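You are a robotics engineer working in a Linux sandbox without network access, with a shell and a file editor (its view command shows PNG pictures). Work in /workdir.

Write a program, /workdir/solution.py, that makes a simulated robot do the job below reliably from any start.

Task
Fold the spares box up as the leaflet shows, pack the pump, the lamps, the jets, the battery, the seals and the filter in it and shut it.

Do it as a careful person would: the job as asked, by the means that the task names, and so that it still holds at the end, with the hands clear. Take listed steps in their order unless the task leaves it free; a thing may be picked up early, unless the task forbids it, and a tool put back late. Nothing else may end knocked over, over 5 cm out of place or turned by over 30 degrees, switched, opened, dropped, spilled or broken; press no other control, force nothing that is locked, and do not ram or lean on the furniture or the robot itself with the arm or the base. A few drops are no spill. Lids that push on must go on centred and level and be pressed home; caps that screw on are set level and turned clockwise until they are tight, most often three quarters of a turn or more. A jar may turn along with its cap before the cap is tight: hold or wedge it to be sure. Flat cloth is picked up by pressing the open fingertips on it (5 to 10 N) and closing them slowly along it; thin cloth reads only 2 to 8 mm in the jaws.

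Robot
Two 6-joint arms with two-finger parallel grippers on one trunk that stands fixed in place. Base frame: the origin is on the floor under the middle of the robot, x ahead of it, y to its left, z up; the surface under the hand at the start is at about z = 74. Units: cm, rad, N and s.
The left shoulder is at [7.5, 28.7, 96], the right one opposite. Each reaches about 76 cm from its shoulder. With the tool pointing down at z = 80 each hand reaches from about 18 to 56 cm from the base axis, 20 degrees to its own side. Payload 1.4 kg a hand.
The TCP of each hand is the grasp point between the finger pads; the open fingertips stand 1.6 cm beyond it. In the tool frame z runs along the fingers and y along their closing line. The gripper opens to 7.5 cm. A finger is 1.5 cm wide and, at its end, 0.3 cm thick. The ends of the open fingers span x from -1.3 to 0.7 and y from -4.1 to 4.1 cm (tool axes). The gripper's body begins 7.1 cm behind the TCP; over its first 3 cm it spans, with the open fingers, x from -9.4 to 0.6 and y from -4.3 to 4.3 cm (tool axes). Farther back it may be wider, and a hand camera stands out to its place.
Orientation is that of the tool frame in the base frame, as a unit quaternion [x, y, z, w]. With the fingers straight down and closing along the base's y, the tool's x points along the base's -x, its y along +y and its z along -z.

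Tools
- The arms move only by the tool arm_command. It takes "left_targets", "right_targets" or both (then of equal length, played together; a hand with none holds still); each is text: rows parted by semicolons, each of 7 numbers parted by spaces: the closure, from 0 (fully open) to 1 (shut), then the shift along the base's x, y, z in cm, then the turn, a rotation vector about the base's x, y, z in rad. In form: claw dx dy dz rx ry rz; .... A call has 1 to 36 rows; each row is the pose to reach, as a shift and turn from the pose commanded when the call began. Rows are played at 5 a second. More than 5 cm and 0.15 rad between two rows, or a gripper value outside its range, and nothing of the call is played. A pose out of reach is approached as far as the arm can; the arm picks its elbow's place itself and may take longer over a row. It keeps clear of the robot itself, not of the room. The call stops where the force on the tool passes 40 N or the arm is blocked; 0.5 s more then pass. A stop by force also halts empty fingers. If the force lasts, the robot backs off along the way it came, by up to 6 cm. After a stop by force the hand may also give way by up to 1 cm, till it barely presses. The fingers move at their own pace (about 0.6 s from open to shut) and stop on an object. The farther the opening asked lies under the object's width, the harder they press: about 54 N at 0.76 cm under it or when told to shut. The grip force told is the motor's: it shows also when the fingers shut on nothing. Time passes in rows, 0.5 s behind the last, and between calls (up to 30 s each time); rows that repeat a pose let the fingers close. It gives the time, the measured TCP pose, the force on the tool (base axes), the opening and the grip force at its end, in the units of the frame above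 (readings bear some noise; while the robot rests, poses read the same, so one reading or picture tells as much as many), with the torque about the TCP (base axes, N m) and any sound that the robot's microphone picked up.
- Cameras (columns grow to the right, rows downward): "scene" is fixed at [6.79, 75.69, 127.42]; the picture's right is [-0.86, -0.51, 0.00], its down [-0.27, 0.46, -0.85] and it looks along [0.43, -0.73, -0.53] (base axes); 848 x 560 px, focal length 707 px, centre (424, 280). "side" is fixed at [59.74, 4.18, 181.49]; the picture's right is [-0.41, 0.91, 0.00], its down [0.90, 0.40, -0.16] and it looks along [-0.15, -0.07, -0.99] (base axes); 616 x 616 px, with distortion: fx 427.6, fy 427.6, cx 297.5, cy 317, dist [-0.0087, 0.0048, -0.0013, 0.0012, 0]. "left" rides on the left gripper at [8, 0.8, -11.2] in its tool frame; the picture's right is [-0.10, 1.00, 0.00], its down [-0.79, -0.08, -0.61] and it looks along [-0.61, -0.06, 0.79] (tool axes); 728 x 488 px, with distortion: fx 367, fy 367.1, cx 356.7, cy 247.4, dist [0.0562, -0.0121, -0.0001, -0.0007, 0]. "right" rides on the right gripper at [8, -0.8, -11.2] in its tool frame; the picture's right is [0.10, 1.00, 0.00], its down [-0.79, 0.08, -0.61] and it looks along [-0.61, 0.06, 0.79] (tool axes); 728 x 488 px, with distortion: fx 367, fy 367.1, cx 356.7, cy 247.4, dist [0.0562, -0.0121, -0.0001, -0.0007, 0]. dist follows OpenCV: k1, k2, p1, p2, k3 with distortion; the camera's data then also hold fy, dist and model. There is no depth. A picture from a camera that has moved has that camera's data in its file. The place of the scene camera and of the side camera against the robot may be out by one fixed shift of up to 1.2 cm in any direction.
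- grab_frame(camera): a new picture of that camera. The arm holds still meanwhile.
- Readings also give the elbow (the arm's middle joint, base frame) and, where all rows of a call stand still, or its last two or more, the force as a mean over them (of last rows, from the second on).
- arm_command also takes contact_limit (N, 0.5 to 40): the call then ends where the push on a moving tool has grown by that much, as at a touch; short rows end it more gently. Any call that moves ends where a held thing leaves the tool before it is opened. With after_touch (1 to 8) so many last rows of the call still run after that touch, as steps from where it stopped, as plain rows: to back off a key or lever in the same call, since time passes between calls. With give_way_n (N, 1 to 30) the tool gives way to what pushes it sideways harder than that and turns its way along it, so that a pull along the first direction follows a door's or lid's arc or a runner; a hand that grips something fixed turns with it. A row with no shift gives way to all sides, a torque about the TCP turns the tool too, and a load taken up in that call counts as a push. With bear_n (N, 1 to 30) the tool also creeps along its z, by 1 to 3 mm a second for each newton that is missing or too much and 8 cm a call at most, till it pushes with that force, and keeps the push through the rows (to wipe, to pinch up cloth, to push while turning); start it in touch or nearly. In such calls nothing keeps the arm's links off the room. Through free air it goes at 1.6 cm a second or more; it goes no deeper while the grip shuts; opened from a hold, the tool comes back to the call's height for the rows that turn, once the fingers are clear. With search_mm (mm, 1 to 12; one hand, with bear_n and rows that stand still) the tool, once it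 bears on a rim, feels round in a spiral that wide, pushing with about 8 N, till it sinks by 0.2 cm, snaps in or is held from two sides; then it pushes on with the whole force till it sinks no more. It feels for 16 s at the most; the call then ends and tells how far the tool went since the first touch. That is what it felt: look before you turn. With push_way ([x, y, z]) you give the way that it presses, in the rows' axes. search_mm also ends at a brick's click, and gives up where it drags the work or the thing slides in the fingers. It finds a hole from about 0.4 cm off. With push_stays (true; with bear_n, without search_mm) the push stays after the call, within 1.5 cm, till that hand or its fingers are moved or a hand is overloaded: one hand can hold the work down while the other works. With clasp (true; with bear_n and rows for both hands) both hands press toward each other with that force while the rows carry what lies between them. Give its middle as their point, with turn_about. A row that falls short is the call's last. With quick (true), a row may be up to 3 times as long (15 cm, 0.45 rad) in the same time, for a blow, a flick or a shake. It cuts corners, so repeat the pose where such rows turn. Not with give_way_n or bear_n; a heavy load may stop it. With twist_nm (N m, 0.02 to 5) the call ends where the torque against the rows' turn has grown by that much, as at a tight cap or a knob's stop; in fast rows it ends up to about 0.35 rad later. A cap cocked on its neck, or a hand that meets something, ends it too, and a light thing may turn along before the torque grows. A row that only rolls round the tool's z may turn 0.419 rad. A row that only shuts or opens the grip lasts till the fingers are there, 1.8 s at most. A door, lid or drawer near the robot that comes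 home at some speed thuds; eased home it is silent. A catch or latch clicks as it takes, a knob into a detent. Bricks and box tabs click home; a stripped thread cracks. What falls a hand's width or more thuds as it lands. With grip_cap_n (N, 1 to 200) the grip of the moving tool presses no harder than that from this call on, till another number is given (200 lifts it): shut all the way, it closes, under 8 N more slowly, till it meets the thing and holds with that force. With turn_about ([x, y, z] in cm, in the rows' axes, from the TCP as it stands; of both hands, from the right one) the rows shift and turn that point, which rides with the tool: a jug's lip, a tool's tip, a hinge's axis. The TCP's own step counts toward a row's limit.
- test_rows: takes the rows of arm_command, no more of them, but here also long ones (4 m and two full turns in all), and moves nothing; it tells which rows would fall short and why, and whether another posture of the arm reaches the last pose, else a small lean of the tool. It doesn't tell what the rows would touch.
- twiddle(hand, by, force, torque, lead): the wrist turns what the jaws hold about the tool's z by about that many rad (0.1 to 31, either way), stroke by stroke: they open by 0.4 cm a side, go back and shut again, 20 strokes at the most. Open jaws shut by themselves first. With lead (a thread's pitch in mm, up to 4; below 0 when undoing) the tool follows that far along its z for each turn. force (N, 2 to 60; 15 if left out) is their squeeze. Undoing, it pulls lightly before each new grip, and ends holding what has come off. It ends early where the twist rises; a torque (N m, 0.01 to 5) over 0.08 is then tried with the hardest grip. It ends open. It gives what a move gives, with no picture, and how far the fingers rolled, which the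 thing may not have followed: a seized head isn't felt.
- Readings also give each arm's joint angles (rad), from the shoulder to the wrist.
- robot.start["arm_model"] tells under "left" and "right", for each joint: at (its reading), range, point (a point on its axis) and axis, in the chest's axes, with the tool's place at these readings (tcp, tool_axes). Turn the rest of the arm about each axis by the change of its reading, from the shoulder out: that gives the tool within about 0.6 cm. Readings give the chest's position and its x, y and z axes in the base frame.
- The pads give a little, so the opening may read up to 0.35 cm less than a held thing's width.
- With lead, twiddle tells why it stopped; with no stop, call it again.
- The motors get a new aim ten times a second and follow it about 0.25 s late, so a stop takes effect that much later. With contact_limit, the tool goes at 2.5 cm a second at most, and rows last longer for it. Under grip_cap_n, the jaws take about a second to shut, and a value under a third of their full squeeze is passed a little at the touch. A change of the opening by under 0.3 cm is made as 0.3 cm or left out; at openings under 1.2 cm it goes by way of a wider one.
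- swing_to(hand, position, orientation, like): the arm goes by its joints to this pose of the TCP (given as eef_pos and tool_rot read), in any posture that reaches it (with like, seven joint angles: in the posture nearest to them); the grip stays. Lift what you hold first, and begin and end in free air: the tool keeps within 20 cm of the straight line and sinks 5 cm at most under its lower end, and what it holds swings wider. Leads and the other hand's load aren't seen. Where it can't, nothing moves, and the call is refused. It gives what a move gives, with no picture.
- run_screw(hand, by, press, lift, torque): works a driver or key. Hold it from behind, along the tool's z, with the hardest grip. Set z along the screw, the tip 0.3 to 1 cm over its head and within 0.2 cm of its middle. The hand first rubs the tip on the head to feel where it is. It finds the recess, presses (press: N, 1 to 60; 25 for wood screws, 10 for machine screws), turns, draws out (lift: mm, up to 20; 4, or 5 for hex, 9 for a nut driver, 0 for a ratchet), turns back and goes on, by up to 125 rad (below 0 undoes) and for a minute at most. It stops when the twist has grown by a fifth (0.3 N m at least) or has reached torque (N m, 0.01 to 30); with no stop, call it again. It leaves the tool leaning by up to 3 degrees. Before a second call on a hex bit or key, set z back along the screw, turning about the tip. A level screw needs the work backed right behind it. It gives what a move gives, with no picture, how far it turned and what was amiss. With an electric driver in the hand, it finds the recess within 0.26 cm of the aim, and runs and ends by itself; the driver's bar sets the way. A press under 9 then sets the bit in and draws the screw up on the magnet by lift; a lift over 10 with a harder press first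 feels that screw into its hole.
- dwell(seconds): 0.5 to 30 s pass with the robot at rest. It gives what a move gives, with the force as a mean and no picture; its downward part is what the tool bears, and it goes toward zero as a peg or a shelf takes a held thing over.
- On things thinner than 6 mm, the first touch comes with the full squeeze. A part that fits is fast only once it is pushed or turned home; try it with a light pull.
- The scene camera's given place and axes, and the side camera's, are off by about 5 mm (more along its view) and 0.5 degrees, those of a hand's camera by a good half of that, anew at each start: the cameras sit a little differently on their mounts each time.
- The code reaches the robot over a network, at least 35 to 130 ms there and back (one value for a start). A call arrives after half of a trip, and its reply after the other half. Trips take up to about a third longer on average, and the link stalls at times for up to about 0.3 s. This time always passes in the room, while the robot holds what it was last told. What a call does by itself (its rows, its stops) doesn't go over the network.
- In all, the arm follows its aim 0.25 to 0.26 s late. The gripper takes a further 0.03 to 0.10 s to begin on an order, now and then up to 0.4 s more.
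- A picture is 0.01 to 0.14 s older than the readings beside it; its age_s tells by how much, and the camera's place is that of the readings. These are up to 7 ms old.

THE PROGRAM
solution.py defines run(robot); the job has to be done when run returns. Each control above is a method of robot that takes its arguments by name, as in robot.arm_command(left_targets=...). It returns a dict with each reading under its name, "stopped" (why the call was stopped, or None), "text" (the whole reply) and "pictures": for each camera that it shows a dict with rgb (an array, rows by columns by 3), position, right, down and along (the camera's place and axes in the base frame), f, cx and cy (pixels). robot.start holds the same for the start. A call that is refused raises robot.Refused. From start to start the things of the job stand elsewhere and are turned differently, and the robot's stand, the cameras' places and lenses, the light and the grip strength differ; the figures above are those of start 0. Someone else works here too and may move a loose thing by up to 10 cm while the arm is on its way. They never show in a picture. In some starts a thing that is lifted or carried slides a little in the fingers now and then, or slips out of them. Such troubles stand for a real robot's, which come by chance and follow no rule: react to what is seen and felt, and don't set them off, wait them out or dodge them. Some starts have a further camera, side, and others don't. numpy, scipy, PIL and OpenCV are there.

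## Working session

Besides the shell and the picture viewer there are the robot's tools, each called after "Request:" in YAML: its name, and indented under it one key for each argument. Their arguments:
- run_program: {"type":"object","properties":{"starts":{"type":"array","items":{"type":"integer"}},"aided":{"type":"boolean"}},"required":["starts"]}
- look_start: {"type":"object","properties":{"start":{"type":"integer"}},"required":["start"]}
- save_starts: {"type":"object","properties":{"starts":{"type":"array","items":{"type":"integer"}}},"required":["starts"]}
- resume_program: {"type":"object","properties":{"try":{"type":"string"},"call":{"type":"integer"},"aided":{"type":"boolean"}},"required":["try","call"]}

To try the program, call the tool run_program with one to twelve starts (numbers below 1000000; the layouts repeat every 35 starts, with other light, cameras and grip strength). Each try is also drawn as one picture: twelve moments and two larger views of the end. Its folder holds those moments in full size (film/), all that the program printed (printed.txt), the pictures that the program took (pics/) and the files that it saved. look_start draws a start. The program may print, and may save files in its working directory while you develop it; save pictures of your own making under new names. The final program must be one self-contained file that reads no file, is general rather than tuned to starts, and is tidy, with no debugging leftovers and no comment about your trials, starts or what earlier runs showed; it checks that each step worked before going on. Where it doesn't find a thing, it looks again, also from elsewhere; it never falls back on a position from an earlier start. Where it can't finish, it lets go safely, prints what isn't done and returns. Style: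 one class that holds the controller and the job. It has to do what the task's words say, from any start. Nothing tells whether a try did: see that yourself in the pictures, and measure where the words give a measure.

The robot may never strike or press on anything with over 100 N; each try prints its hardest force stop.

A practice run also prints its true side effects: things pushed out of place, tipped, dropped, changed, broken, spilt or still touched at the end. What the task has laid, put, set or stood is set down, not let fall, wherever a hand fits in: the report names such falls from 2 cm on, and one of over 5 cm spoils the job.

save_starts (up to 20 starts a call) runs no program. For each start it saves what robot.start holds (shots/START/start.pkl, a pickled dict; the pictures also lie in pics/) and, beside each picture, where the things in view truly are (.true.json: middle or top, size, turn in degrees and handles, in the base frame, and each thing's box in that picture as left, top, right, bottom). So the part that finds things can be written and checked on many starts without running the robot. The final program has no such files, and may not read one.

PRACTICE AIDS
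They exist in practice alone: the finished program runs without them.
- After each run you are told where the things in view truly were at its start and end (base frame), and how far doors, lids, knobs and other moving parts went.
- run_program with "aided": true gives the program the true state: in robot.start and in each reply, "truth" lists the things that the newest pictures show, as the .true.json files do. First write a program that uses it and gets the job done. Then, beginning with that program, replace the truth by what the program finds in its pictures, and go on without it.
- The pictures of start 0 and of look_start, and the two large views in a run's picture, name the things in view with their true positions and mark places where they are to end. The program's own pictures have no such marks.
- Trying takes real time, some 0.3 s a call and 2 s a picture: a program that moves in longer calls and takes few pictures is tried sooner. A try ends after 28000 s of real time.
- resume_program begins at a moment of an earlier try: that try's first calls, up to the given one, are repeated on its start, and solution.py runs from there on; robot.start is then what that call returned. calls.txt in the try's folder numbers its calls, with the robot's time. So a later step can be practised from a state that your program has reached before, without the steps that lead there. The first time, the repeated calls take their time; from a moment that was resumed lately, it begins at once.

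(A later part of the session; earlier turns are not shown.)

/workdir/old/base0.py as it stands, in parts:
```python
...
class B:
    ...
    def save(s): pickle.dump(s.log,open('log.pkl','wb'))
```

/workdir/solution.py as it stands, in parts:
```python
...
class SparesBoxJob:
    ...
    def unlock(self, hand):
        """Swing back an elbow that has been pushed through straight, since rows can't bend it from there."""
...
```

```bash
cd /workdir
cp solution.py old/solution_139.py; ls runs/134_start142/pics | tail -40; ls runs/134_start145/pics | tail -30; cat src/f_pack.py
```

```text
702_right.json
702_right.png
708_right.json
708_right.png
709_scene.json
709_scene.png
717_right.json
717_right.png
719_right.json
719_right.png
725_right.json
725_right.png
726_scene.json
726_scene.png
735_right.json
735_right.png
737_right.json
737_right.png
738_scene.json
738_scene.png
740_right.json
740_right.png
741_scene.json
741_scene.png
748_left.json
748_left.png
749_scene.json
749_scene.png
758_right.json
758_right.png
759_scene.json
759_scene.png
771_right.json
771_right.png
772_scene.json
772_scene.png
781_left.json
781_left.png
782_scene.json
782_scene.png
720_scene.json
720_scene.png
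722_right.json
722_right.png
723_scene.json
723_scene.png
725_right.json
725_right.png
726_scene.json
726_scene.png
730_left.json
730_left.png
731_scene.json
731_scene.png
739_right.json
739_right.png
740_scene.json
740_scene.png
742_right.json
742_right.png
743_scene.json
743_scene.png
756_right.json
756_right.png
757_scene.json
757_scene.png
766_left.json
766_left.png
767_scene.json
767_scene.png

    # ---------------------------------------------------------------- moving the cartons

    def grips(self, size, rough):
        """Ways to take a carton, in its own frame, the easiest first: (tool pose, span between the fingers)."""
        options = []
        for lean in (0, 10, 20, 30, 39, 46, 51, 55, 57, -12, -22, -32, -42):
            height = np.interp(abs(lean), (10, 46, 57), (0.6, 0.9, 1.35))
            awkward = rough and not -20 < lean < 35
            for turn in (0, 180, 90, 270):
                deep, wide = size[:2] if turn % 180 == 0 else size[1::-1]
                for skew in (0, 12, -12, 25, -25, 38, -38) if awkward else (0,):
                    span = wide * np.cos(np.radians(skew)) + min(deep, 4) * abs(np.sin(np.radians(skew)))
                    for back in (0, deep / 5, deep / 2.7) if awkward else (0,):
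                        frame = rot("z", turn + skew)
                        grip = pose(frame @ (-back, 0, height), frame @ rot("y", -lean) @ DOWN, TIP)
                        if span < 6.1:
                            options.append((0.03 * abs(lean) + 0.05 * abs(skew) + back + 0.7 * (turn % 180 > 0), grip, span))
        return [option[1:] for option in sorted(options, key=lambda option: option[0])]

    def is_free(self, name, place, margin):
        """Whether a carton at this pose keeps a margin from the others."""
        points = apply(place, block(self.cartons[name]["size"], 0.8))
        return not any((abs(apply(inverse(other["pose"]), points)[:, :2]) < np.array(other["size"][:2]) / 2 + margin).all(1).any()
                       for key, other in self.cartons.items() if key != name)

    def own_place(self, name, hand):
        """X and Y for a carton: the left hand fills the back row and the right the front, unless that end of its lane is taken."""
        lane, turn = CARTONS[name][2:]
        others = [apply(inverse(self.box), other["pose"][:3, 3]) for key, other in self.cartons.items()
                  if key != name and self.in_box(other["pose"])]
        at_back = next((y < 0.5 for x, y, _ in others if abs(x - lane) < 2.5), hand == "left")
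        half = self.cartons[name]["size"][0 if turn else 1] / 2
        return np.array([lane, 6.6 - half if at_back else half - 5.5])

    def box_places(self, name, hand, leeway, height):
        """Free poses for a carton in the box, the nearest to its own place and heading first."""
        own, turn = self.own_place(name, hand), CARTONS[name][3]
        options = [(np.linalg.norm(shift), own + shift[:2], turn) for shift in cuboid((0, -0.4, 0.4), (0, -0.4, 0.4), (0,))]
        for angle in (0, 90):
            half = block(self.cartons[name]["size"])[-1, :2][::-1 if angle else 1]
            low, high = (-8.2, -5.5) + half, (8.2, 6.6) - half
            spots = cuboid(np.linspace(low[0], high[0], 15), np.linspace(low[1], high[1], 6), (0,))[:, :2]
            options += [(np.linalg.norm(spot - own) + 3 * (angle != turn), spot, angle) for spot in spots]
        places = [self.box @ pose((*spot, CARD + height), rot("z", angle))
                  for cost, spot, angle in sorted(options, key=lambda option: option[0]) if cost < leeway]
        places = [place for place in places if self.is_free(name, place, 0.3)][:12]
        return lambda grip: [place @ pose(rotation=rot("z", flip)) for place in places for flip in (0, 180)]

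    def table_places(self, name, hand):
        """Poses for a carton on the table, aside from the work and handy for its arm."""
        front, right, left = self.table
        spots = cuboid(np.arange(max(front + 6, 27), 62, 2), np.arange(right + 5, left - 4.9, 1.5), (TABLE,))
        spots = spots[~self.in_the_way(spots, 4.0) & ((abs(spots[:, 1]) > 32) | (spots[:, 0] < 44))]
        for key, other in self.cartons.items():
            spots = spots[(np.linalg.norm(spots - other["pose"][:3, 3], axis=1) > 7.5) | (key == name)]
        reach = np.linalg.norm((spots - self.chain[hand]["points"][0])[:, :2], axis=1)
        cost = np.maximum(reach - 42, 0) + 0.25 * np.linalg.norm(spots - self.cartons[name]["pose"][:3, 3], axis=1)
        spots = spots[np.argsort(cost)][reach[np.argsort(cost)] < 56][:60:3]
        return lambda grip: [pose(spot, rot("z", self.bearing(hand, spot) + turn + 180 - heading(grip)))
                             for turn in (0, 40, -40) for spot in spots]

    def in_the_way(self, points, margin):
        """Which points lie where the blank and the hands beside it will be."""
        if self.locked:
            return within(_symmetric([(13, -14.0), (13, 31.0)]), apply(inverse(self.box), points), margin)
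        room = _symmetric([(11, -25.0), (19, -17.0), (19, 29.0), (11, 37.5)])
        stands = [self.station(work) for work in ("far side", "near side")][::self.mirror]
        way = [blend(self.box, stands[0], share) for share in np.linspace(0, 1, 6)]
        return np.any([within(room, apply(inverse(frame), points), margin) for frame in way + stands], 0)

    def plan_move(self, name, berth=None):
        """A hand, a grip and a goal for a carton, or None: at this berth in the box, or without one on the table."""
        def gets_to(hand, target):
            return self.reaches(hand, target, -0.6) and all(self.hover(hand, target, rise) is not None for rise in (2.2, 5, 8))

        carton, points = self.cartons[name], self.obstacles(name)
        # A hand comes straight down, so it also has to keep out from under the lid, which may stand a little higher or lower.
        lid = points[points[:, 2] > TABLE + 9] + self.box[:3, 1]
        points = np.vstack([points, *(lid - (0, 0, drop) for drop in range(-1, 18, 2))])
        points = points[points[:, 2] > TABLE + 0.45]
        distances = {hand: np.linalg.norm((carton["pose"][:3, 3] - self.chain[hand]["points"][0])[:2]) for hand in HANDS}
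        for hand in sorted(HANDS, key=distances.get):
            places = self.box_places(name, hand, *berth) if berth else self.table_places(name, hand)
            for grip, span in self.grips(carton["size"], not berth) if distances[hand] < 75 else ():
                pick = carton["pose"] @ grip
                if np.linalg.norm((apply(pick, (0, 0, -22)) - self.chain[hand]["points"][0])[:2]) > 58 or not gets_to(hand, pick):
                    continue
                opening = next((w for w in np.minimum(span + np.array([3, 2, 1.2]), OPENING) if clearance(pick, w, points) > 0.3), None)
                for goal in places(grip) if opening else ():
                    if clearance(goal @ grip, span + 0.8, points) > 0.15 and gets_to(hand, goal @ grip):
                        return {"hand": hand, "grip": grip, "span": span, "opening": opening, "goal": goal}
        return None

    def close_in(self, name, berths):
        """Go over a carton and look at it until it lies as the plan takes it to."""
        for _ in range(6):
            plan = next(filter(None, (self.plan_move(name, berth) for berth in (*berths, None))), None)
            if plan is None:
                raise Unfinished(f"there is no way to take the {name}")
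            hand, before = plan["hand"], self.cartons[name]
            self.park(OTHER[hand])
            self.travel(hand, self.above(hand, before["pose"] @ plan["grip"], 8), 0)
            self.take_stock(hand)
            if not self.note_cartons([self.view(hand)], [name]):
                self.search(name)
                continue
            carton = self.cartons[name]
            turn = wrap(heading(carton["pose"]) - heading(before["pose"]), 180)
            carton["pose"] = pose(carton["pose"][:3, 3], rot("z", heading(before["pose"]) + turn))
            if (abs(turn) < 10 and np.linalg.norm(gap(carton["pose"], before["pose"])[:3]) < 1.5 and carton["size"] == before["size"]
                    and self.reaches(hand, carton["pose"] @ plan["grip"], -0.6)):
                return plan
        raise Unfinished(f"the {name} can't be made out")

    def move_carton(self, name, berths=()):
        """Carry a carton to one of these berths, or else to a handy place on the table, and see where it lies then."""
        plan = self.close_in(name, berths)
        hand, grip, goal = plan["hand"], plan["grip"], plan["goal"]
        pick = self.cartons[name]["pose"] @ grip
        self.move(hand, 1 - plan["opening"] / OPENING, self.above(hand, pick, 5), self.above(hand, pick, 2.2), step=2)
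        self.lower(hand, pick, 2.2)
        self.move(hand, 1, grip_cap_n=30)
        carton = self.cartons.pop(name)
        try:
            if self.carry_carton(hand, goal @ grip, not self.in_box(pick)):
                carton["pose"] = goal
        except Unfinished:
            self.carry_carton(hand, pick, False)
        finally:
            self.cartons[name] = carton
        self.move(hand, 1 - (max(self.width(hand), 1.5) + 1.0) / OPENING)
        self.move(hand, self.above(hand, self.aim(hand), max(2, TABLE + 10 - apply(self.aim(hand), TIP)[2])))
        self.move(hand, 0)
        if not self.note_cartons([self.view(hand)], [name]):
            self.search(name)

    def carry_carton(self, hand, put, may_turn_back):
        """Set what a hand holds down at put; tells whether it stayed in the fingers."""
        def holds():
            return self.width(hand) > 1.0

        boxed = self.in_box(put)
        hover = self.above(hand, put, 8.5 if boxed else 3)
        for _ in range(3):
            if not holds() or not self.travel(hand, hover, 1, lowest=5):
                break
        if holds() and boxed:
            before = self.box
            self.look(hand)
            if may_turn_back and self.box[0, 3] < self.table[0] + 5.5:
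                raise Unfinished("the box has got so near the table's edge that a load would tip it")
            put = self.box @ inverse(before) @ put
            self.travel(hand, self.above(hand, put, 8.5), 1, lowest=5)
            self.move(hand, self.above(hand, put, 2.6), step=2)
        if not holds():
            return False
        self.lower(hand, shifted(put, (0, 0, -0.3)), 2.9)
        return holds()

    def clear_table(self):
        """Set aside the cartons that lie where the folding will go on."""
        for name in CARTONS:
            if name not in self.cartons:
                self.search(name)
        for _ in range(14):
            names = [name for name, carton in self.cartons.items()
                     if self.in_the_way(apply(carton["pose"], block(carton["size"])), 0.0).any()]
            if not names:
                return
            self.move_carton(next((name for name in names if self.plan_move(name)), names[0]))
        raise Unfinished("the cartons stay in the way")

    def stowed(self, name):
        """Whether a carton lies in the box where neither the lid's flap nor its wings come down."""
        carton = self.cartons[name]
        x, y, _ = apply(inverse(self.box) @ carton["pose"], block(carton["size"])).T
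        return self.in_box(carton["pose"]) and abs(x).max() < 9.0 and y.min() > -6.55

    def pack(self, name):
        for choice in (1, 3, 5, 5, 5, 5):
            self.bring("lid")
            self.move_carton(name, BERTHS[:choice])
            if self.in_box(self.cartons[name]["pose"]) and (self.stowed(name) or not self.plan_move(name, BERTHS[1])):
                return
        if not self.in_box(self.cartons[name]["pose"]):
            raise Unfinished(f"the {name} doesn't get into the box")

    def check_packing(self):
        """Look into the box and pack again what has left it or lies in the lid's way."""
        for attempt in range(4):
            for name in set(CARTONS) - self.look_inside(list(CARTONS)):
                try:
                    self.search(name)
                except Unfinished as trouble:
                    print(f"Going on although {trouble}: it was last seen in the box.")
            amiss = [name for name, carton in self.cartons.items() if not self.in_box(carton["pose"])
                     or (attempt == 0 and not self.stowed(name) and self.plan_move(name, BERTHS[1]))]
            if not amiss:
                return
            for name in amiss:
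                self.pack(name)
        raise Unfinished("the cartons don't stay in the box")
```

```bash
cd /workdir; python3 - <<'EOF'
from PIL import Image
import glob,os
for s in (142,145):
    fs=sorted(glob.glob(f'runs/134_start{s}/pics/*_left.png')+glob.glob(f'runs/134_start{s}/pics/*_right.png'),key=lambda f:int(os.path.basename(f).split('_')[0]))
    print(s,[os.path.basename(f)[:-4] for f in fs[-34:]])
    fs=fs[-30:-5]
    W,H=364,244
    im=Image.new('RGB',(W*5,H*5))
    from PIL import ImageDraw
    for i,f in enumerate(fs):
        p=Image.open(f).convert('RGB').resize((W,H)); ImageDraw.Draw(p).text((4,4),os.path.basename(f),fill=(255,0,0))
        im.paste(p,((i%5)*W,(i//5)*H))
    im.save(f'tmp/m{s}.png')
EOF
```

```text
142 ['555_left', '566_left', '570_right', '577_left', '590_left', '593_left', '604_right', '609_left', '617_left', '626_left', '630_left', '638_left', '649_left', '651_left', '659_left', '667_left', '670_right', '675_right', '686_right', '688_right', '698_right', '700_right', '702_right', '708_right', '717_right', '719_right', '725_right', '735_right', '737_right', '740_right', '748_left', '758_right', '771_right', '781_left']
145 ['560_right', '566_left', '579_left', '582_left', '593_right', '597_left', '602_left', '613_left', '616_left', '621_left', '630_left', '632_left', '646_left', '649_left', '654_left', '662_left', '666_right', '671_right', '679_right', '681_right', '687_right', '696_right', '698_right', '703_right', '714_right', '716_right', '719_right', '722_right', '725_right', '730_left', '739_right', '742_right', '756_right', '766_left']
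```

View /workdir/tmp/m142.png

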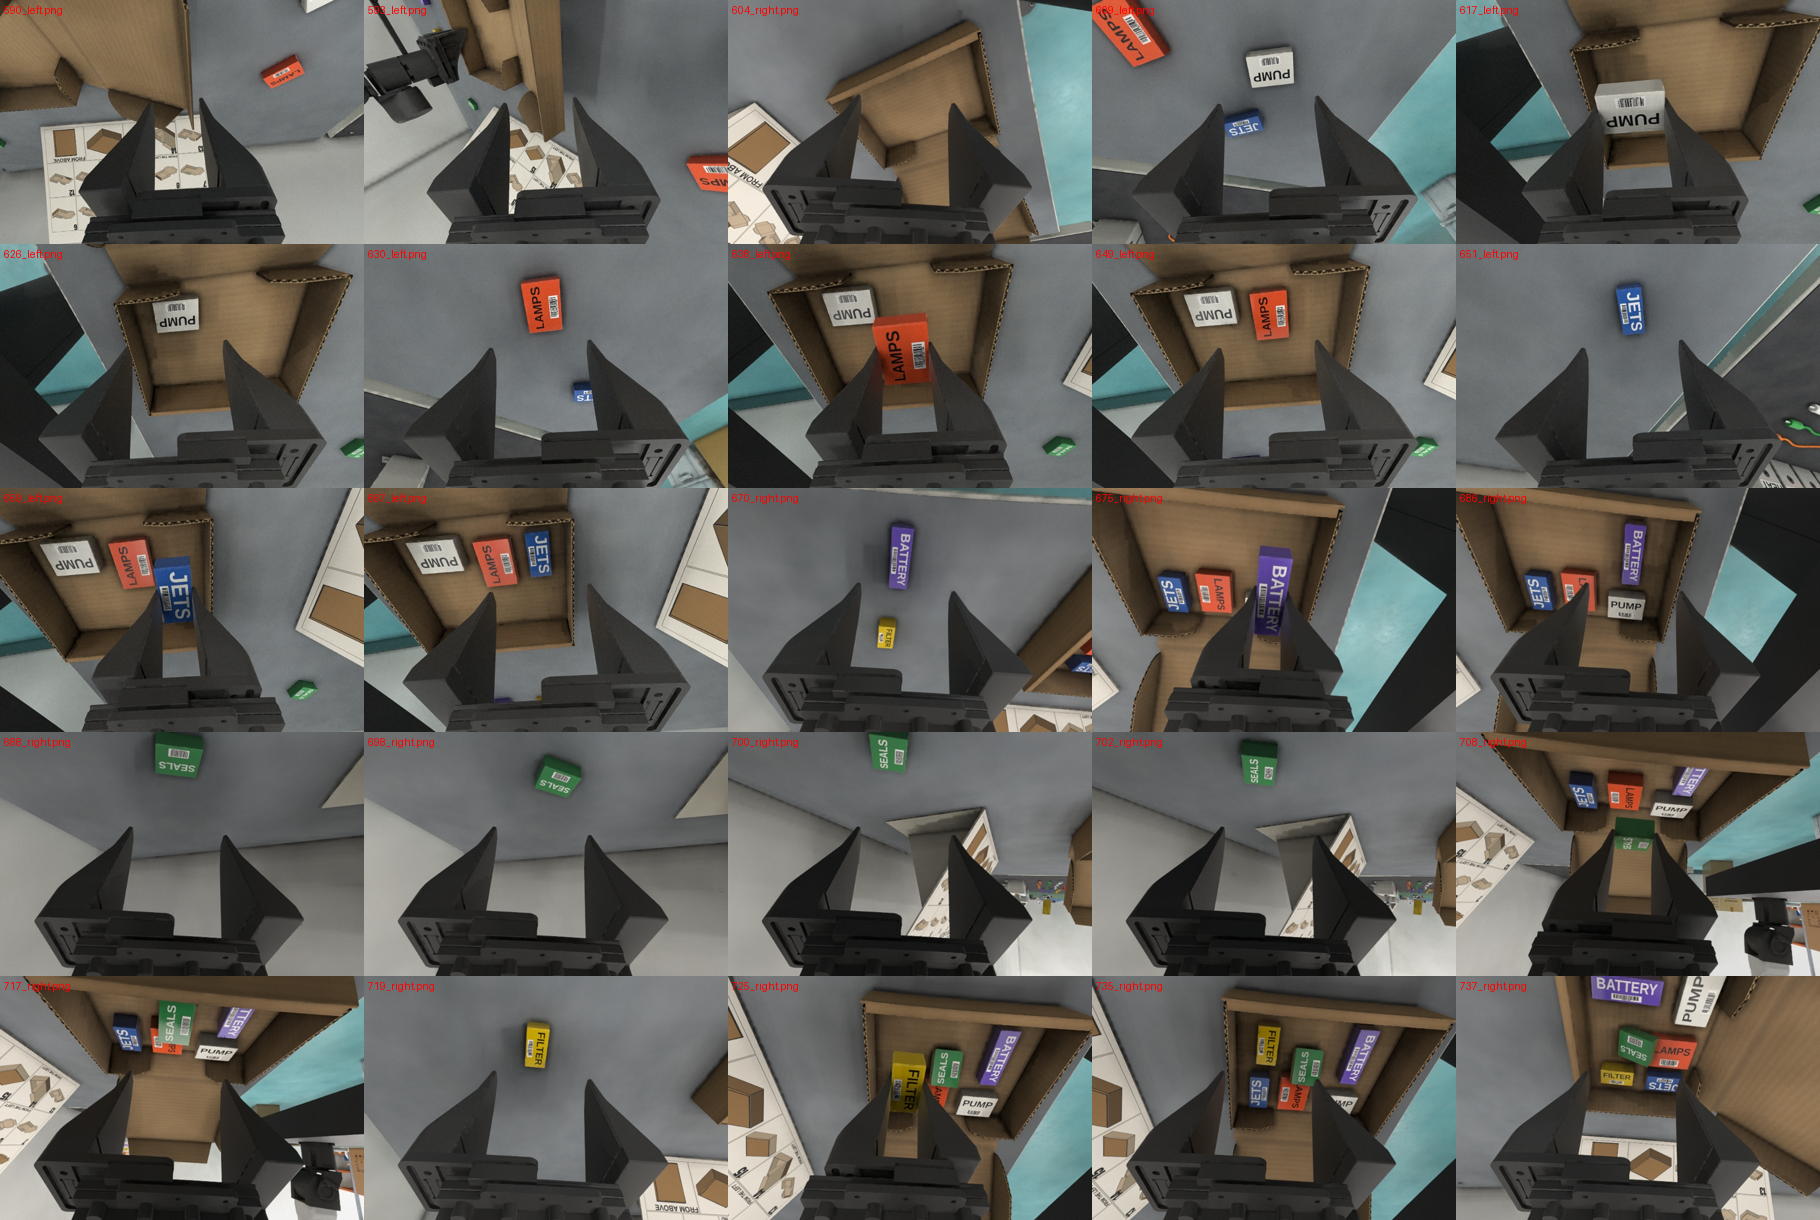

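View /workdir/tmp/m145.png

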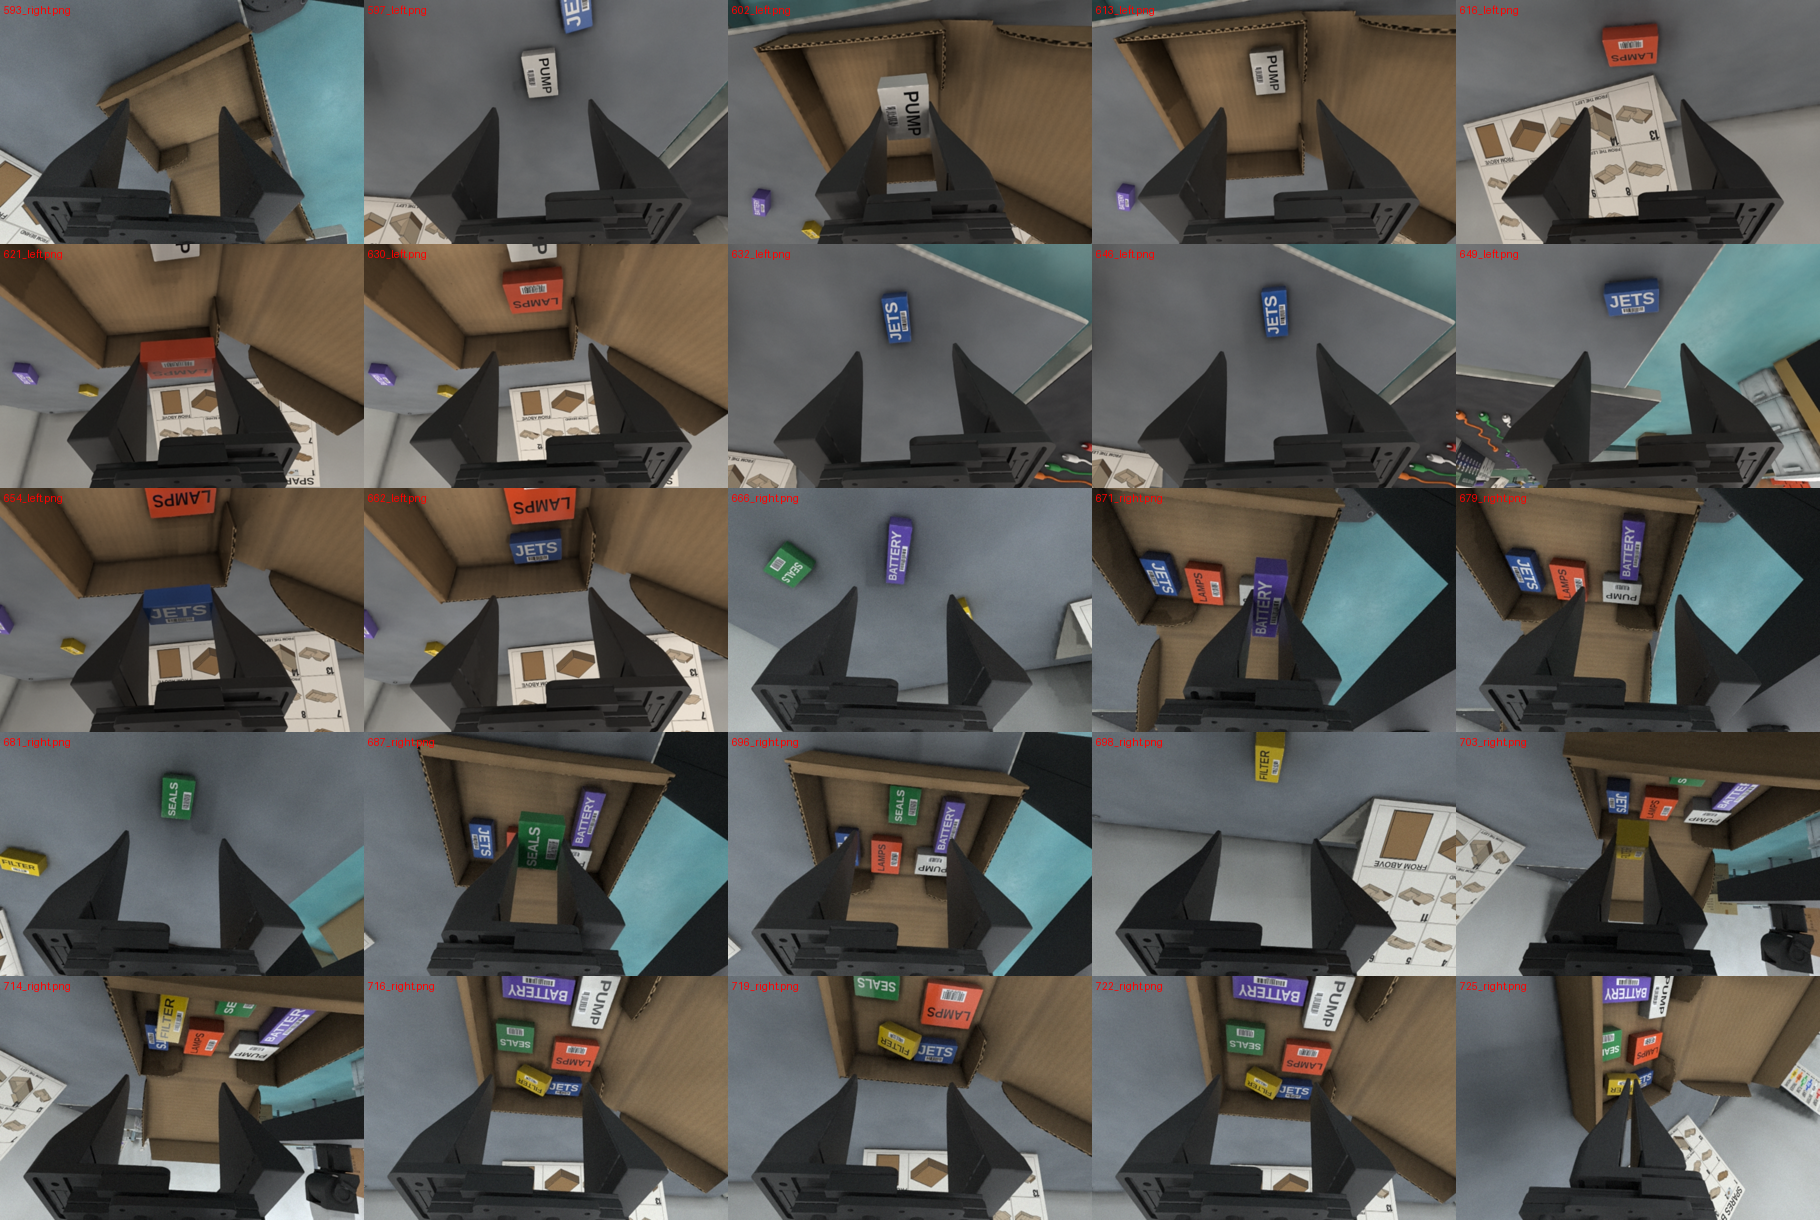

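Request:
run_program:
  starts: [153,154,155,156,157,158,159,160,161,162,163,164]

```text
start 153: the program ran to its end; ended at 1158 s after 714 calls; force stops 1, the hardest at 40 N; side effects: none; picture: runs/139_start153/film.png
truly, at the start (base frame, cm): spares box middle [42.3, 7.0, 74.1], turned 169.0 degrees; pump middle [40.3, 34.5, 75.0], turned -91.0 degrees; spares box inside top [42.3, 6.8, 74.3], turned 169.0 degrees; lamps middle [45.3, 53.0, 74.8], turned 16.0 degrees; jets middle [64.5, 32.0, 74.9], turned 118.0 degrees; battery middle [68.8, -25.7, 75.0], turned 88.0 degrees; seals middle [49.5, -30.5, 74.8], turned -8.0 degrees; filter middle [33.7, -35.0, 75.0], turned 140.0 degrees; spares box lid flap middle [36.4, -23.4, 74.1], turned to 0.0 degrees (shut 90.0, open 0.0); spares box right front ear middle [31.8, 20.0, 74.1], turned to -0.0 degrees (shut 90.0, open 0.0); spares box inner wall middle [45.5, 23.4, 74.1], turned to -0.0 degrees (shut 90.0, open 0.0); spares box lid middle [38.3, -13.7, 74.1], turned to 0.0 degrees (shut 90.0, open 0.0); spares box left lid wing middle [49.7, -16.3, 74.1], turned to 0.0 degrees (shut 90.0, open 0.0); spares box wall top middle [45.0, 20.6, 74.1], turned to -0.0 degrees (shut 90.0, open 0.0); spares box right lid wing middle [26.7, -11.8, 74.1], turned to 0.0 degrees (shut 90.0, open 0.0)
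truly, at the end (base frame, cm): spares box middle [39.7, 1.0, 74.1], turned -175.0 degrees; spares box inside top [39.8, 0.9, 74.3], turned -175.0 degrees; lamps middle [40.7, 4.0, 75.1], turned -84.0 degrees; jets middle [45.6, 4.8, 75.2], turned -84.0 degrees; battery middle [34.9, -2.6, 75.3], turned 95.0 degrees; seals middle [40.7, -3.0, 75.1], turned 94.0 degrees; filter middle [46.0, -2.5, 75.3], turned -85.0 degrees; spares box wall top middle [39.0, 8.9, 79.5], turned to 83.7 degrees (shut 90.0, open 0.0); spares box right front ear middle [31.8, 8.2, 76.8], turned to 89.6 degrees (shut 90.0, open 0.0); spares box right back ear middle [33.3, -7.4, 76.8], turned to 89.5 degrees (shut 90.0, open 0.0); spares box front wall middle [39.0, 9.2, 76.8], turned to 89.5 degrees (shut 90.0, open 0.0); spares box inner wall middle [39.1, 8.5, 76.9], turned to 95.5 degrees (shut 90.0, open 0.0); spares box lid flap middle [39.1, 8.0, 76.6], turned to 85.1 degrees (shut 90.0, open 0.0); spares box back wall middle [40.5, -7.2, 76.8], turned to 87.7 degrees (shut 90.0, open 0.0); spares box left front ear middle [46.2, 9.5, 76.8], turned to 89.6 degrees (shut 90.0, open 0.0); spares box left back ear middle [47.6, -6.1, 76.8], turned to 89.5 degrees (shut 90.0, open 0.0)
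truly, parts that move: spares box lid flap turns from 90 (shut) to 0 (open) degrees: 0 at the start, -0.1 to 125.6 on the way, 85.1 at the end; spares box right front ear turns from 90 (shut) to 0 (open) degrees: -0 at the start, -19.4 to 152.4 on the way, 89.6 at the end; spares box inner wall turns from 90 (shut) to 0 (open) degrees: -0 at the start, -0 to 110.8 on the way, 95.5 at the end; spares box lid turns from 90 (shut) to 0 (open) degrees: 0 at the start, -0.6 to 94.7 on the way, 94.7 at the end; spares box left lid wing turns from 90 (shut) to 0 (open) degrees: 0 at the start, 0 to 151.1 on the way, 88.4 at the end; spares box wall top turns from 90 (shut) to 0 (open) degrees: -0 at the start, -0.1 to 97.3 on the way, 83.7 at the end; spares box right lid wing turns from 90 (shut) to 0 (open) degrees: 0 at the start, 0 to 148.8 on the way, 88.1 at the end; spares box front wall turns from 90 (shut) to 0 (open) degrees: -0 at the start, -0 to 90.5 on the way, 89.5 at the end
The box is folded, packed and shut.

start 154: the program ran to its end; ended at 1091 s after 652 calls; force stops 1, the hardest at 40 N; side effects: none; picture: runs/139_start154/film.png
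truly, at the start (base frame, cm): spares box middle [45.7, -4.0, 74.1], turned 15.0 degrees; pump middle [52.8, 29.7, 75.0], turned -47.0 degrees; spares box inside top [45.6, -3.8, 74.3], turned 15.0 degrees; lamps middle [68.7, 38.9, 74.8], turned 93.0 degrees; jets middle [70.9, 29.8, 74.9], turned -110.0 degrees; battery middle [53.7, -37.9, 75.0], turned -178.0 degrees; seals middle [34.4, -34.3, 74.8], turned -135.0 degrees; filter middle [43.7, -43.4, 75.0], turned 138.0 degrees; spares box lid flap middle [37.9, 26.0, 74.1], turned to 0.0 degrees (shut 90.0, open 0.0); spares box lid middle [40.4, 16.5, 74.1], turned to 0.0 degrees (shut 90.0, open 0.0); spares box right lid wing middle [51.6, 19.7, 74.1], turned to 0.0 degrees (shut 90.0, open 0.0); spares box left front ear middle [36.0, -17.6, 74.1], turned to -0.0 degrees (shut 90.0, open 0.0); spares box left lid wing middle [28.9, 13.9, 74.1], turned to 0.0 degrees (shut 90.0, open 0.0); spares box inner wall middle [49.9, -20.2, 74.1], turned to -0.0 degrees (shut 90.0, open 0.0)
truly, at the end (base frame, cm): spares box middle [39.2, 0.9, 74.1], turned -5.0 degrees; pump middle [35.0, 5.4, 75.3], turned 176.0 degrees; spares box inside top [39.2, 1.0, 74.3], turned -5.0 degrees; lamps middle [41.9, 4.3, 75.1], turned 84.0 degrees; jets middle [46.0, 2.9, 75.2], turned -93.0 degrees; battery middle [33.8, -1.2, 75.3], turned -94.0 degrees; seals middle [39.5, -2.3, 75.1], turned -96.0 degrees; filter middle [44.7, -2.5, 75.3], turned -95.0 degrees; spares box left back ear middle [32.6, 9.3, 76.8], turned to 89.5 degrees (shut 90.0, open 0.0); spares box wall top middle [38.6, -7.0, 79.5], turned to 85.5 degrees (shut 90.0, open 0.0); spares box back wall middle [39.9, 9.1, 76.8], turned to 87.7 degrees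 (shut 90.0, open 0.0); spares box left front ear middle [31.4, -6.4, 76.8], turned to 89.6 degrees (shut 90.0, open 0.0); spares box front wall middle [38.5, -7.3, 76.8], turned to 89.5 degrees (shut 90.0, open 0.0); spares box inner wall middle [38.6, -6.6, 76.9], turned to 93.7 degrees (shut 90.0, open 0.0); spares box lid flap middle [38.6, -6.1, 76.6], turned to 85.0 degrees (shut 90.0, open 0.0); spares box right back ear middle [47.0, 8.1, 76.8], turned to 89.5 degrees (shut 90.0, open 0.0)
truly, parts that move: spares box lid flap turns from 90 (shut) to 0 (open) degrees: 0 at the start, -0.1 to 108.3 on the way, 85 at the end; spares box lid turns from 90 (shut) to 0 (open) degrees: 0 at the start, -0.4 to 94.8 on the way, 94.7 at the end; spares box right lid wing turns from 90 (shut) to 0 (open) degrees: 0 at the start, 0 to 153.9 on the way, 89.8 at the end; spares box left front ear turns from 90 (shut) to 0 (open) degrees: -0 at the start, -19.7 to 152.6 on the way, 89.6 at the end; spares box left lid wing turns from 90 (shut) to 0 (open) degrees: 0 at the start, 0 to 147.7 on the way, 88.1 at the end; spares box inner wall turns from 90 (shut) to 0 (open) degrees: -0 at the start, -0.3 to 109.3 on the way, 93.7 at the end; spares box wall top turns from 90 (shut) to 0 (open) degrees: -0 at the start, -0.2 to 97.3 on the way, 85.5 at the end; spares box left side turns from 90 (shut) to 0 (open) degrees: 0 at the start, 0 to 144.8 on the way, 89.7 at the end
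The box is folded, packed and shut.

start 155: the program ran to its end; ended at 1154 s after 705 calls; force stops 2, the hardest at 40 N; side effects: none; picture: runs/139_start155/film.png
truly, at the start (base frame, cm): spares box middle [36.3, -16.5, 74.1], turned -2.0 degrees; pump middle [34.2, 37.2, 75.0], turned -132.0 degrees; spares box inside top [36.3, -16.4, 74.3], turned -2.0 degrees; lamps middle [24.3, 40.3, 74.8], turned 9.0 degrees; jets middle [31.0, 23.4, 74.9], turned 63.0 degrees; battery middle [23.9, -46.6, 75.0], turned -16.0 degrees; seals middle [22.5, -38.4, 74.8], turned -88.0 degrees; filter middle [39.3, -45.5, 75.0], turned -149.0 degrees; spares box front wall middle [35.8, -27.3, 74.1], turned to -0.0 degrees (shut 90.0, open 0.0); spares box wall top middle [35.7, -30.3, 74.1], turned to -0.0 degrees (shut 90.0, open 0.0); spares box left front ear middle [23.0, -26.7, 74.1], turned to -0.0 degrees (shut 90.0, open 0.0); spares box inner wall middle [35.6, -33.3, 74.1], turned to -0.0 degrees (shut 90.0, open 0.0); spares box left side middle [23.5, -16.0, 74.1], turned to 0.0 degrees (shut 90.0, open 0.0); spares box right front ear middle [48.6, -27.8, 74.1], turned to -0.0 degrees (shut 90.0, open 0.0); spares box right side middle [49.1, -17.1, 74.1], turned to 0.0 degrees (shut 90.0, open 0.0); spares box back wall middle [36.7, -5.7, 74.1], turned to -0.0 degrees (shut 90.0, open 0.0)
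truly, at the end (base frame, cm): spares box middle [40.5, -0.9, 74.1], turned -4.0 degrees; spares box inside top [40.6, -0.7, 74.3], turned -4.0 degrees; jets middle [47.3, 2.3, 75.2], turned -94.0 degrees; battery middle [35.2, -3.3, 75.3], turned 86.0 degrees; seals middle [40.9, -4.7, 75.1], turned -95.0 degrees; spares box wall top middle [40.0, -8.8, 79.5], turned to 84.0 degrees (shut 90.0, open 0.0); spares box left front ear middle [32.8, -8.2, 76.8], turned to 89.6 degrees (shut 90.0, open 0.0); spares box left back ear middle [33.9, 7.4, 76.8], turned to 89.5 degrees (shut 90.0, open 0.0); spares box front wall middle [40.0, -9.1, 76.8], turned to 89.5 degrees (shut 90.0, open 0.0); spares box inner wall middle [40.0, -8.4, 76.9], turned to 95.2 degrees (shut 90.0, open 0.0); spares box lid flap middle [40.0, -7.9, 76.6], turned to 85.1 degrees (shut 90.0, open 0.0); spares box back wall middle [41.1, 7.3, 76.8], turned to 87.7 degrees (shut 90.0, open 0.0); spares box right front ear middle [47.1, -9.3, 76.8], turned to 89.6 degrees (shut 90.0, open 0.0); spares box right back ear middle [48.3, 6.4, 76.8], turned to 89.5 degrees (shut 90.0, open 0.0); spares box left lid wing middle [30.8, 0.2, 77.1], turned to 88.1 degrees (shut 90.0, open 0.0); spares box lid middle [40.6, -0.2, 79.1], turned to 94.7 degrees (shut 90.0, open 0.0)
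truly, parts that move: spares box front wall turns from 90 (shut) to 0 (open) degrees: -0 at the start, -0 to 90.5 on the way, 89.5 at the end; spares box wall top turns from 90 (shut) to 0 (open) degrees: -0 at the start, -0 to 97.8 on the way, 84 at the end; spares box left front ear turns from 90 (shut) to 0 (open) degrees: -0 at the start, -18.7 to 152.3 on the way, 89.6 at the end; spares box inner wall turns from 90 (shut) to 0 (open) degrees: -0 at the start, -0 to 108.8 on the way, 95.2 at the end; spares box left side turns from 90 (shut) to 0 (open) degrees: 0 at the start, 0 to 144.4 on the way, 89.7 at the end; spares box right front ear turns from 90 (shut) to 0 (open) degrees: -0 at the start, -27.8 to 140.9 on the way, 89.6 at the end; spares box right side turns from 90 (shut) to 0 (open) degrees: 0 at the start, 0 to 147.8 on the way, 90.7 at the end; spares box back wall turns from 90 (shut) to 0 (open) degrees: -0 at the start, -0.9 to 90.5 on the way, 87.7 at the end
The box is folded, packed and shut.

start 156: the program ran to its end; ended at 1163 s after 708 calls; force stops 1, the hardest at 40 N; side effects: none; picture: runs/139_start156/film.png
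truly, at the start (base frame, cm): spares box middle [33.6, -18.3, 74.1], turned -17.0 degrees; pump middle [45.3, 26.5, 75.0], turned 17.0 degrees; spares box inside top [33.6, -18.2, 74.3], turned -17.0 degrees; lamps middle [31.6, 33.5, 74.8], turned -118.0 degrees; jets middle [40.2, 37.7, 74.9], turned 167.0 degrees; battery middle [36.6, -54.6, 75.0], turned 119.0 degrees; seals middle [27.1, -48.7, 74.8], turned -176.0 degrees; filter middle [58.1, -25.8, 75.0], turned -165.0 degrees; spares box front wall middle [30.3, -28.7, 74.1], turned to -0.0 degrees (shut 90.0, open 0.0); spares box wall top middle [29.4, -31.5, 74.1], turned to -0.0 degrees (shut 90.0, open 0.0); spares box right front ear middle [42.5, -32.4, 74.1], turned to -0.0 degrees (shut 90.0, open 0.0); spares box inner wall middle [28.5, -34.3, 74.1], turned to -0.0 degrees (shut 90.0, open 0.0); spares box right side middle [45.8, -22.2, 74.1], turned to 0.0 degrees (shut 90.0, open 0.0); spares box left front ear middle [18.1, -24.8, 74.1], turned to -0.0 degrees (shut 90.0, open 0.0); spares box left side middle [21.3, -14.5, 74.1], turned to 0.0 degrees (shut 90.0, open 0.0); spares box back wall middle [36.8, -8.0, 74.1], turned to -0.0 degrees (shut 90.0, open 0.0)
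truly, at the end (base frame, cm): spares box middle [39.0, -1.1, 74.1], turned -4.0 degrees; pump middle [34.2, 3.7, 75.3], turned -4.0 degrees; spares box inside top [39.0, -0.9, 74.3], turned -4.0 degrees; lamps middle [40.4, 3.6, 75.1], turned 86.0 degrees; battery middle [33.5, -3.1, 75.3], turned -93.0 degrees; seals middle [39.1, -4.5, 75.1], turned -94.0 degrees; filter middle [44.5, -4.9, 75.3], turned -94.0 degrees; spares box wall top middle [38.4, -8.9, 79.5], turned to 84.8 degrees (shut 90.0, open 0.0); spares box left front ear middle [31.2, -8.3, 76.8], turned to 89.6 degrees (shut 90.0, open 0.0); spares box front wall middle [38.4, -9.2, 76.8], turned to 89.5 degrees (shut 90.0, open 0.0); spares box left back ear middle [32.4, 7.3, 76.8], turned to 89.5 degrees (shut 90.0, open 0.0); spares box inner wall middle [38.5, -8.5, 76.9], turned to 94.4 degrees (shut 90.0, open 0.0); spares box lid flap middle [38.5, -8.1, 76.6], turned to 85.1 degrees (shut 90.0, open 0.0); spares box back wall middle [39.7, 7.2, 76.8], turned to 87.8 degrees (shut 90.0, open 0.0); spares box right front ear middle [45.6, -9.4, 76.8], turned to 89.6 degrees (shut 90.0, open 0.0); spares box right back ear middle [46.8, 6.2, 76.8], turned to 89.5 degrees (shut 90.0, open 0.0)
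truly, parts that move: spares box front wall turns from 90 (shut) to 0 (open) degrees: -0 at the start, -0 to 90.5 on the way, 89.5 at the end; spares box wall top turns from 90 (shut) to 0 (open) degrees: -0 at the start, -0.4 to 97.5 on the way, 84.8 at the end; spares box right front ear turns from 90 (shut) to 0 (open) degrees: -0 at the start, -27.8 to 146 on the way, 89.6 at the end; spares box inner wall turns from 90 (shut) to 0 (open) degrees: -0 at the start, -0.5 to 109.4 on the way, 94.4 at the end; spares box right side turns from 90 (shut) to 0 (open) degrees: 0 at the start, 0 to 148.1 on the way, 90.6 at the end; spares box left front ear turns from 90 (shut) to 0 (open) degrees: -0 at the start, -17.1 to 152.9 on the way, 89.6 at the end; spares box left side turns from 90 (shut) to 0 (open) degrees: 0 at the start, 0 to 143.8 on the way, 89.7 at the end; spares box back wall turns from 90 (shut) to 0 (open) degrees: -0 at the start, -1.4 to 90.5 on the way, 87.8 at the end
The box is folded, packed and shut.

start 157: the program ran to its end; ended at 1128 s after 674 calls; force stops 2, the hardest at 40 N; side effects: none; picture: runs/139_start157/film.png
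truly, at the start (base frame, cm): spares box middle [41.9, -5.9, 74.1], turned -19.0 degrees; pump middle [36.9, 35.2, 75.0], turned -26.0 degrees; spares box inside top [41.9, -5.7, 74.3], turned -19.0 degrees; lamps middle [50.4, 42.3, 74.8], turned 179.0 degrees; jets middle [59.7, 35.9, 74.9], turned 48.0 degrees; battery middle [69.6, -20.6, 75.0], turned 163.0 degrees; seals middle [52.0, -43.8, 74.8], turned -5.0 degrees; filter middle [34.7, -36.3, 75.0], turned -122.0 degrees; spares box left lid wing middle [37.7, 18.3, 74.1], turned to 0.0 degrees (shut 90.0, open 0.0); spares box left back ear middle [33.3, 8.5, 74.1], turned to 0.0 degrees (shut 90.0, open 0.0); spares box lid middle [48.7, 14.1, 74.1], turned to 0.0 degrees (shut 90.0, open 0.0); spares box back wall middle [45.4, 4.4, 74.1], turned to -0.0 degrees (shut 90.0, open 0.0); spares box lid flap middle [51.9, 23.5, 74.1], turned to 0.0 degrees (shut 90.0, open 0.0); spares box left side middle [29.8, -1.7, 74.1], turned to 0.0 degrees (shut 90.0, open 0.0); spares box right lid wing middle [59.9, 10.7, 74.1], turned to 0.0 degrees (shut 90.0, open 0.0); spares box right back ear middle [57.5, 0.2, 74.1], turned to 0.0 degrees (shut 90.0, open 0.0)
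truly, at the end (base frame, cm): spares box middle [38.8, -0.6, 74.1], turned -5.0 degrees; pump middle [34.5, 3.9, 75.3], turned -5.0 degrees; spares box inside top [38.8, -0.4, 74.3], turned -5.0 degrees; lamps middle [40.5, 3.5, 75.1], turned 85.0 degrees; jets middle [45.6, 2.6, 75.2], turned -95.0 degrees; battery middle [33.7, -1.6, 75.3], turned -95.0 degrees; seals middle [39.0, -4.2, 75.1], turned 85.0 degrees; spares box wall top middle [38.1, -8.4, 79.5], turned to 84.8 degrees (shut 90.0, open 0.0); spares box left front ear middle [30.9, -7.8, 76.8], turned to 89.6 degrees (shut 90.0, open 0.0); spares box front wall middle [38.1, -8.8, 76.8], turned to 89.5 degrees (shut 90.0, open 0.0); spares box inner wall middle [38.2, -8.1, 76.9], turned to 94.4 degrees (shut 90.0, open 0.0); spares box left back ear middle [32.3, 7.9, 76.8], turned to 89.5 degrees (shut 90.0, open 0.0); spares box lid flap middle [38.2, -7.6, 76.6], turned to 85.1 degrees (shut 90.0, open 0.0); spares box back wall middle [39.6, 7.6, 76.8], turned to 87.8 degrees (shut 90.0, open 0.0); spares box right front ear middle [45.3, -9.1, 76.8], turned to 89.6 degrees (shut 90.0, open 0.0); spares box lid middle [38.9, 0.1, 79.1], turned to 94.7 degrees (shut 90.0, open 0.0)
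truly, parts that move: spares box left lid wing turns from 90 (shut) to 0 (open) degrees: 0 at the start, 0 to 148.9 on the way, 88.1 at the end; spares box left back ear turns from 90 (shut) to 0 (open) degrees: 0 at the start, -18.8 to 152.9 on the way, 89.5 at the end; spares box lid turns from 90 (shut) to 0 (open) degrees: 0 at the start, -1.7 to 94.7 on the way, 94.7 at the end; spares box back wall turns from 90 (shut) to 0 (open) degrees: -0 at the start, -1.5 to 90.5 on the way, 87.8 at the end; spares box lid flap turns from 90 (shut) to 0 (open) degrees: 0 at the start, 0 to 127.8 on the way, 85.1 at the end; spares box left side turns from 90 (shut) to 0 (open) degrees: 0 at the start, 0 to 144.4 on the way, 89.7 at the end; spares box right lid wing turns from 90 (shut) to 0 (open) degrees: 0 at the start, 0 to 153.3 on the way, 90.1 at the end; spares box right back ear turns from 90 (shut) to 0 (open) degrees: 0 at the start, -29.7 to 151.6 on the way, 89.5 at the end
The box is folded, packed and shut.

start 158: the program ran to its end; ended at 1071 s after 668 calls; force stops 1, the hardest at 40 N; side effects: none; picture: runs/139_start158/film.png
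truly, at the start (base frame, cm): spares box middle [47.5, 2.6, 74.1], turned 11.0 degrees; pump middle [37.8, 45.7, 75.0], turned -67.0 degrees; spares box inside top [47.4, 2.8, 74.3], turned 11.0 degrees; lamps middle [57.7, 53.1, 74.8], turned 78.0 degrees; jets middle [54.8, 44.3, 74.9], turned 157.0 degrees; battery middle [45.5, -23.0, 75.0], turned 32.0 degrees; seals middle [53.3, -30.2, 74.8], turned 82.0 degrees; filter middle [44.7, -37.0, 75.0], turned 39.0 degrees; spares box left lid wing middle [31.9, 21.4, 74.1], turned to 0.0 degrees (shut 90.0, open 0.0); spares box left back ear middle [32.9, 10.7, 74.1], turned to 0.0 degrees (shut 90.0, open 0.0); spares box lid middle [43.5, 23.3, 74.1], turned to 0.0 degrees (shut 90.0, open 0.0); spares box back wall middle [45.4, 13.2, 74.1], turned to -0.0 degrees (shut 90.0, open 0.0); spares box lid flap middle [41.6, 33.0, 74.1], turned to 0.0 degrees (shut 90.0, open 0.0); spares box left side middle [34.9, 0.2, 74.1], turned to 0.0 degrees (shut 90.0, open 0.0); spares box right lid wing middle [54.9, 25.9, 74.1], turned to 0.0 degrees (shut 90.0, open 0.0); spares box right back ear middle [58.0, 15.6, 74.1], turned to 0.0 degrees (shut 90.0, open 0.0)
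truly, at the end (base frame, cm): spares box middle [39.4, -0.8, 74.1], turned -5.0 degrees; pump middle [34.8, 3.9, 75.3], turned 174.0 degrees; spares box inside top [39.4, -0.6, 74.3], turned -5.0 degrees; lamps middle [40.7, 2.9, 75.1], turned 85.0 degrees; jets middle [46.1, 2.4, 75.2], turned 85.0 degrees; seals middle [39.6, -4.1, 75.1], turned 86.0 degrees; spares box wall top middle [38.7, -8.6, 79.5], turned to 85.5 degrees (shut 90.0, open 0.0); spares box left front ear middle [31.5, -7.9, 76.8], turned to 89.6 degrees (shut 90.0, open 0.0); spares box front wall middle [38.7, -8.9, 76.8], turned to 89.5 degrees (shut 90.0, open 0.0); spares box left back ear middle [32.9, 7.7, 76.8], turned to 89.5 degrees (shut 90.0, open 0.0); spares box inner wall middle [38.7, -8.2, 76.9], turned to 93.7 degrees (shut 90.0, open 0.0); spares box lid flap middle [38.8, -7.7, 76.6], turned to 85.1 degrees (shut 90.0, open 0.0); spares box back wall middle [40.1, 7.5, 76.8], turned to 87.8 degrees (shut 90.0, open 0.0); spares box right back ear middle [47.3, 6.4, 76.8], turned to 89.5 degrees (shut 90.0, open 0.0); spares box left lid wing middle [29.7, 0.6, 77.1], turned to 88.3 degrees (shut 90.0, open 0.0); spares box lid middle [39.5, 0.0, 79.1], turned to 94.7 degrees (shut 90.0, open 0.0)
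truly, parts that move: spares box left lid wing turns from 90 (shut) to 0 (open) degrees: 0 at the start, 0 to 149 on the way, 88.3 at the end; spares box left back ear turns from 90 (shut) to 0 (open) degrees: 0 at the start, -16.7 to 152.9 on the way, 89.5 at the end; spares box lid turns from 90 (shut) to 0 (open) degrees: 0 at the start, -0.4 to 94.7 on the way, 94.7 at the end; spares box back wall turns from 90 (shut) to 0 (open) degrees: -0 at the start, -1.4 to 90.5 on the way, 87.8 at the end; spares box lid flap turns from 90 (shut) to 0 (open) degrees: 0 at the start, 0 to 128.4 on the way, 85.1 at the end; spares box left side turns from 90 (shut) to 0 (open) degrees: 0 at the start, 0 to 143.5 on the way, 89.7 at the end; spares box right lid wing turns from 90 (shut) to 0 (open) degrees: 0 at the start, 0 to 150.5 on the way, 88.3 at the end; spares box right back ear turns from 90 (shut) to 0 (open) degrees: 0 at the start, -30.2 to 152.2 on the way, 89.5 at the end
The box is folded, packed and shut.

start 159: the program ran to its end; ended at 1151 s after 699 calls; force stops 2, the hardest at 40 N; side effects: none; picture: runs/139_start159/film.png
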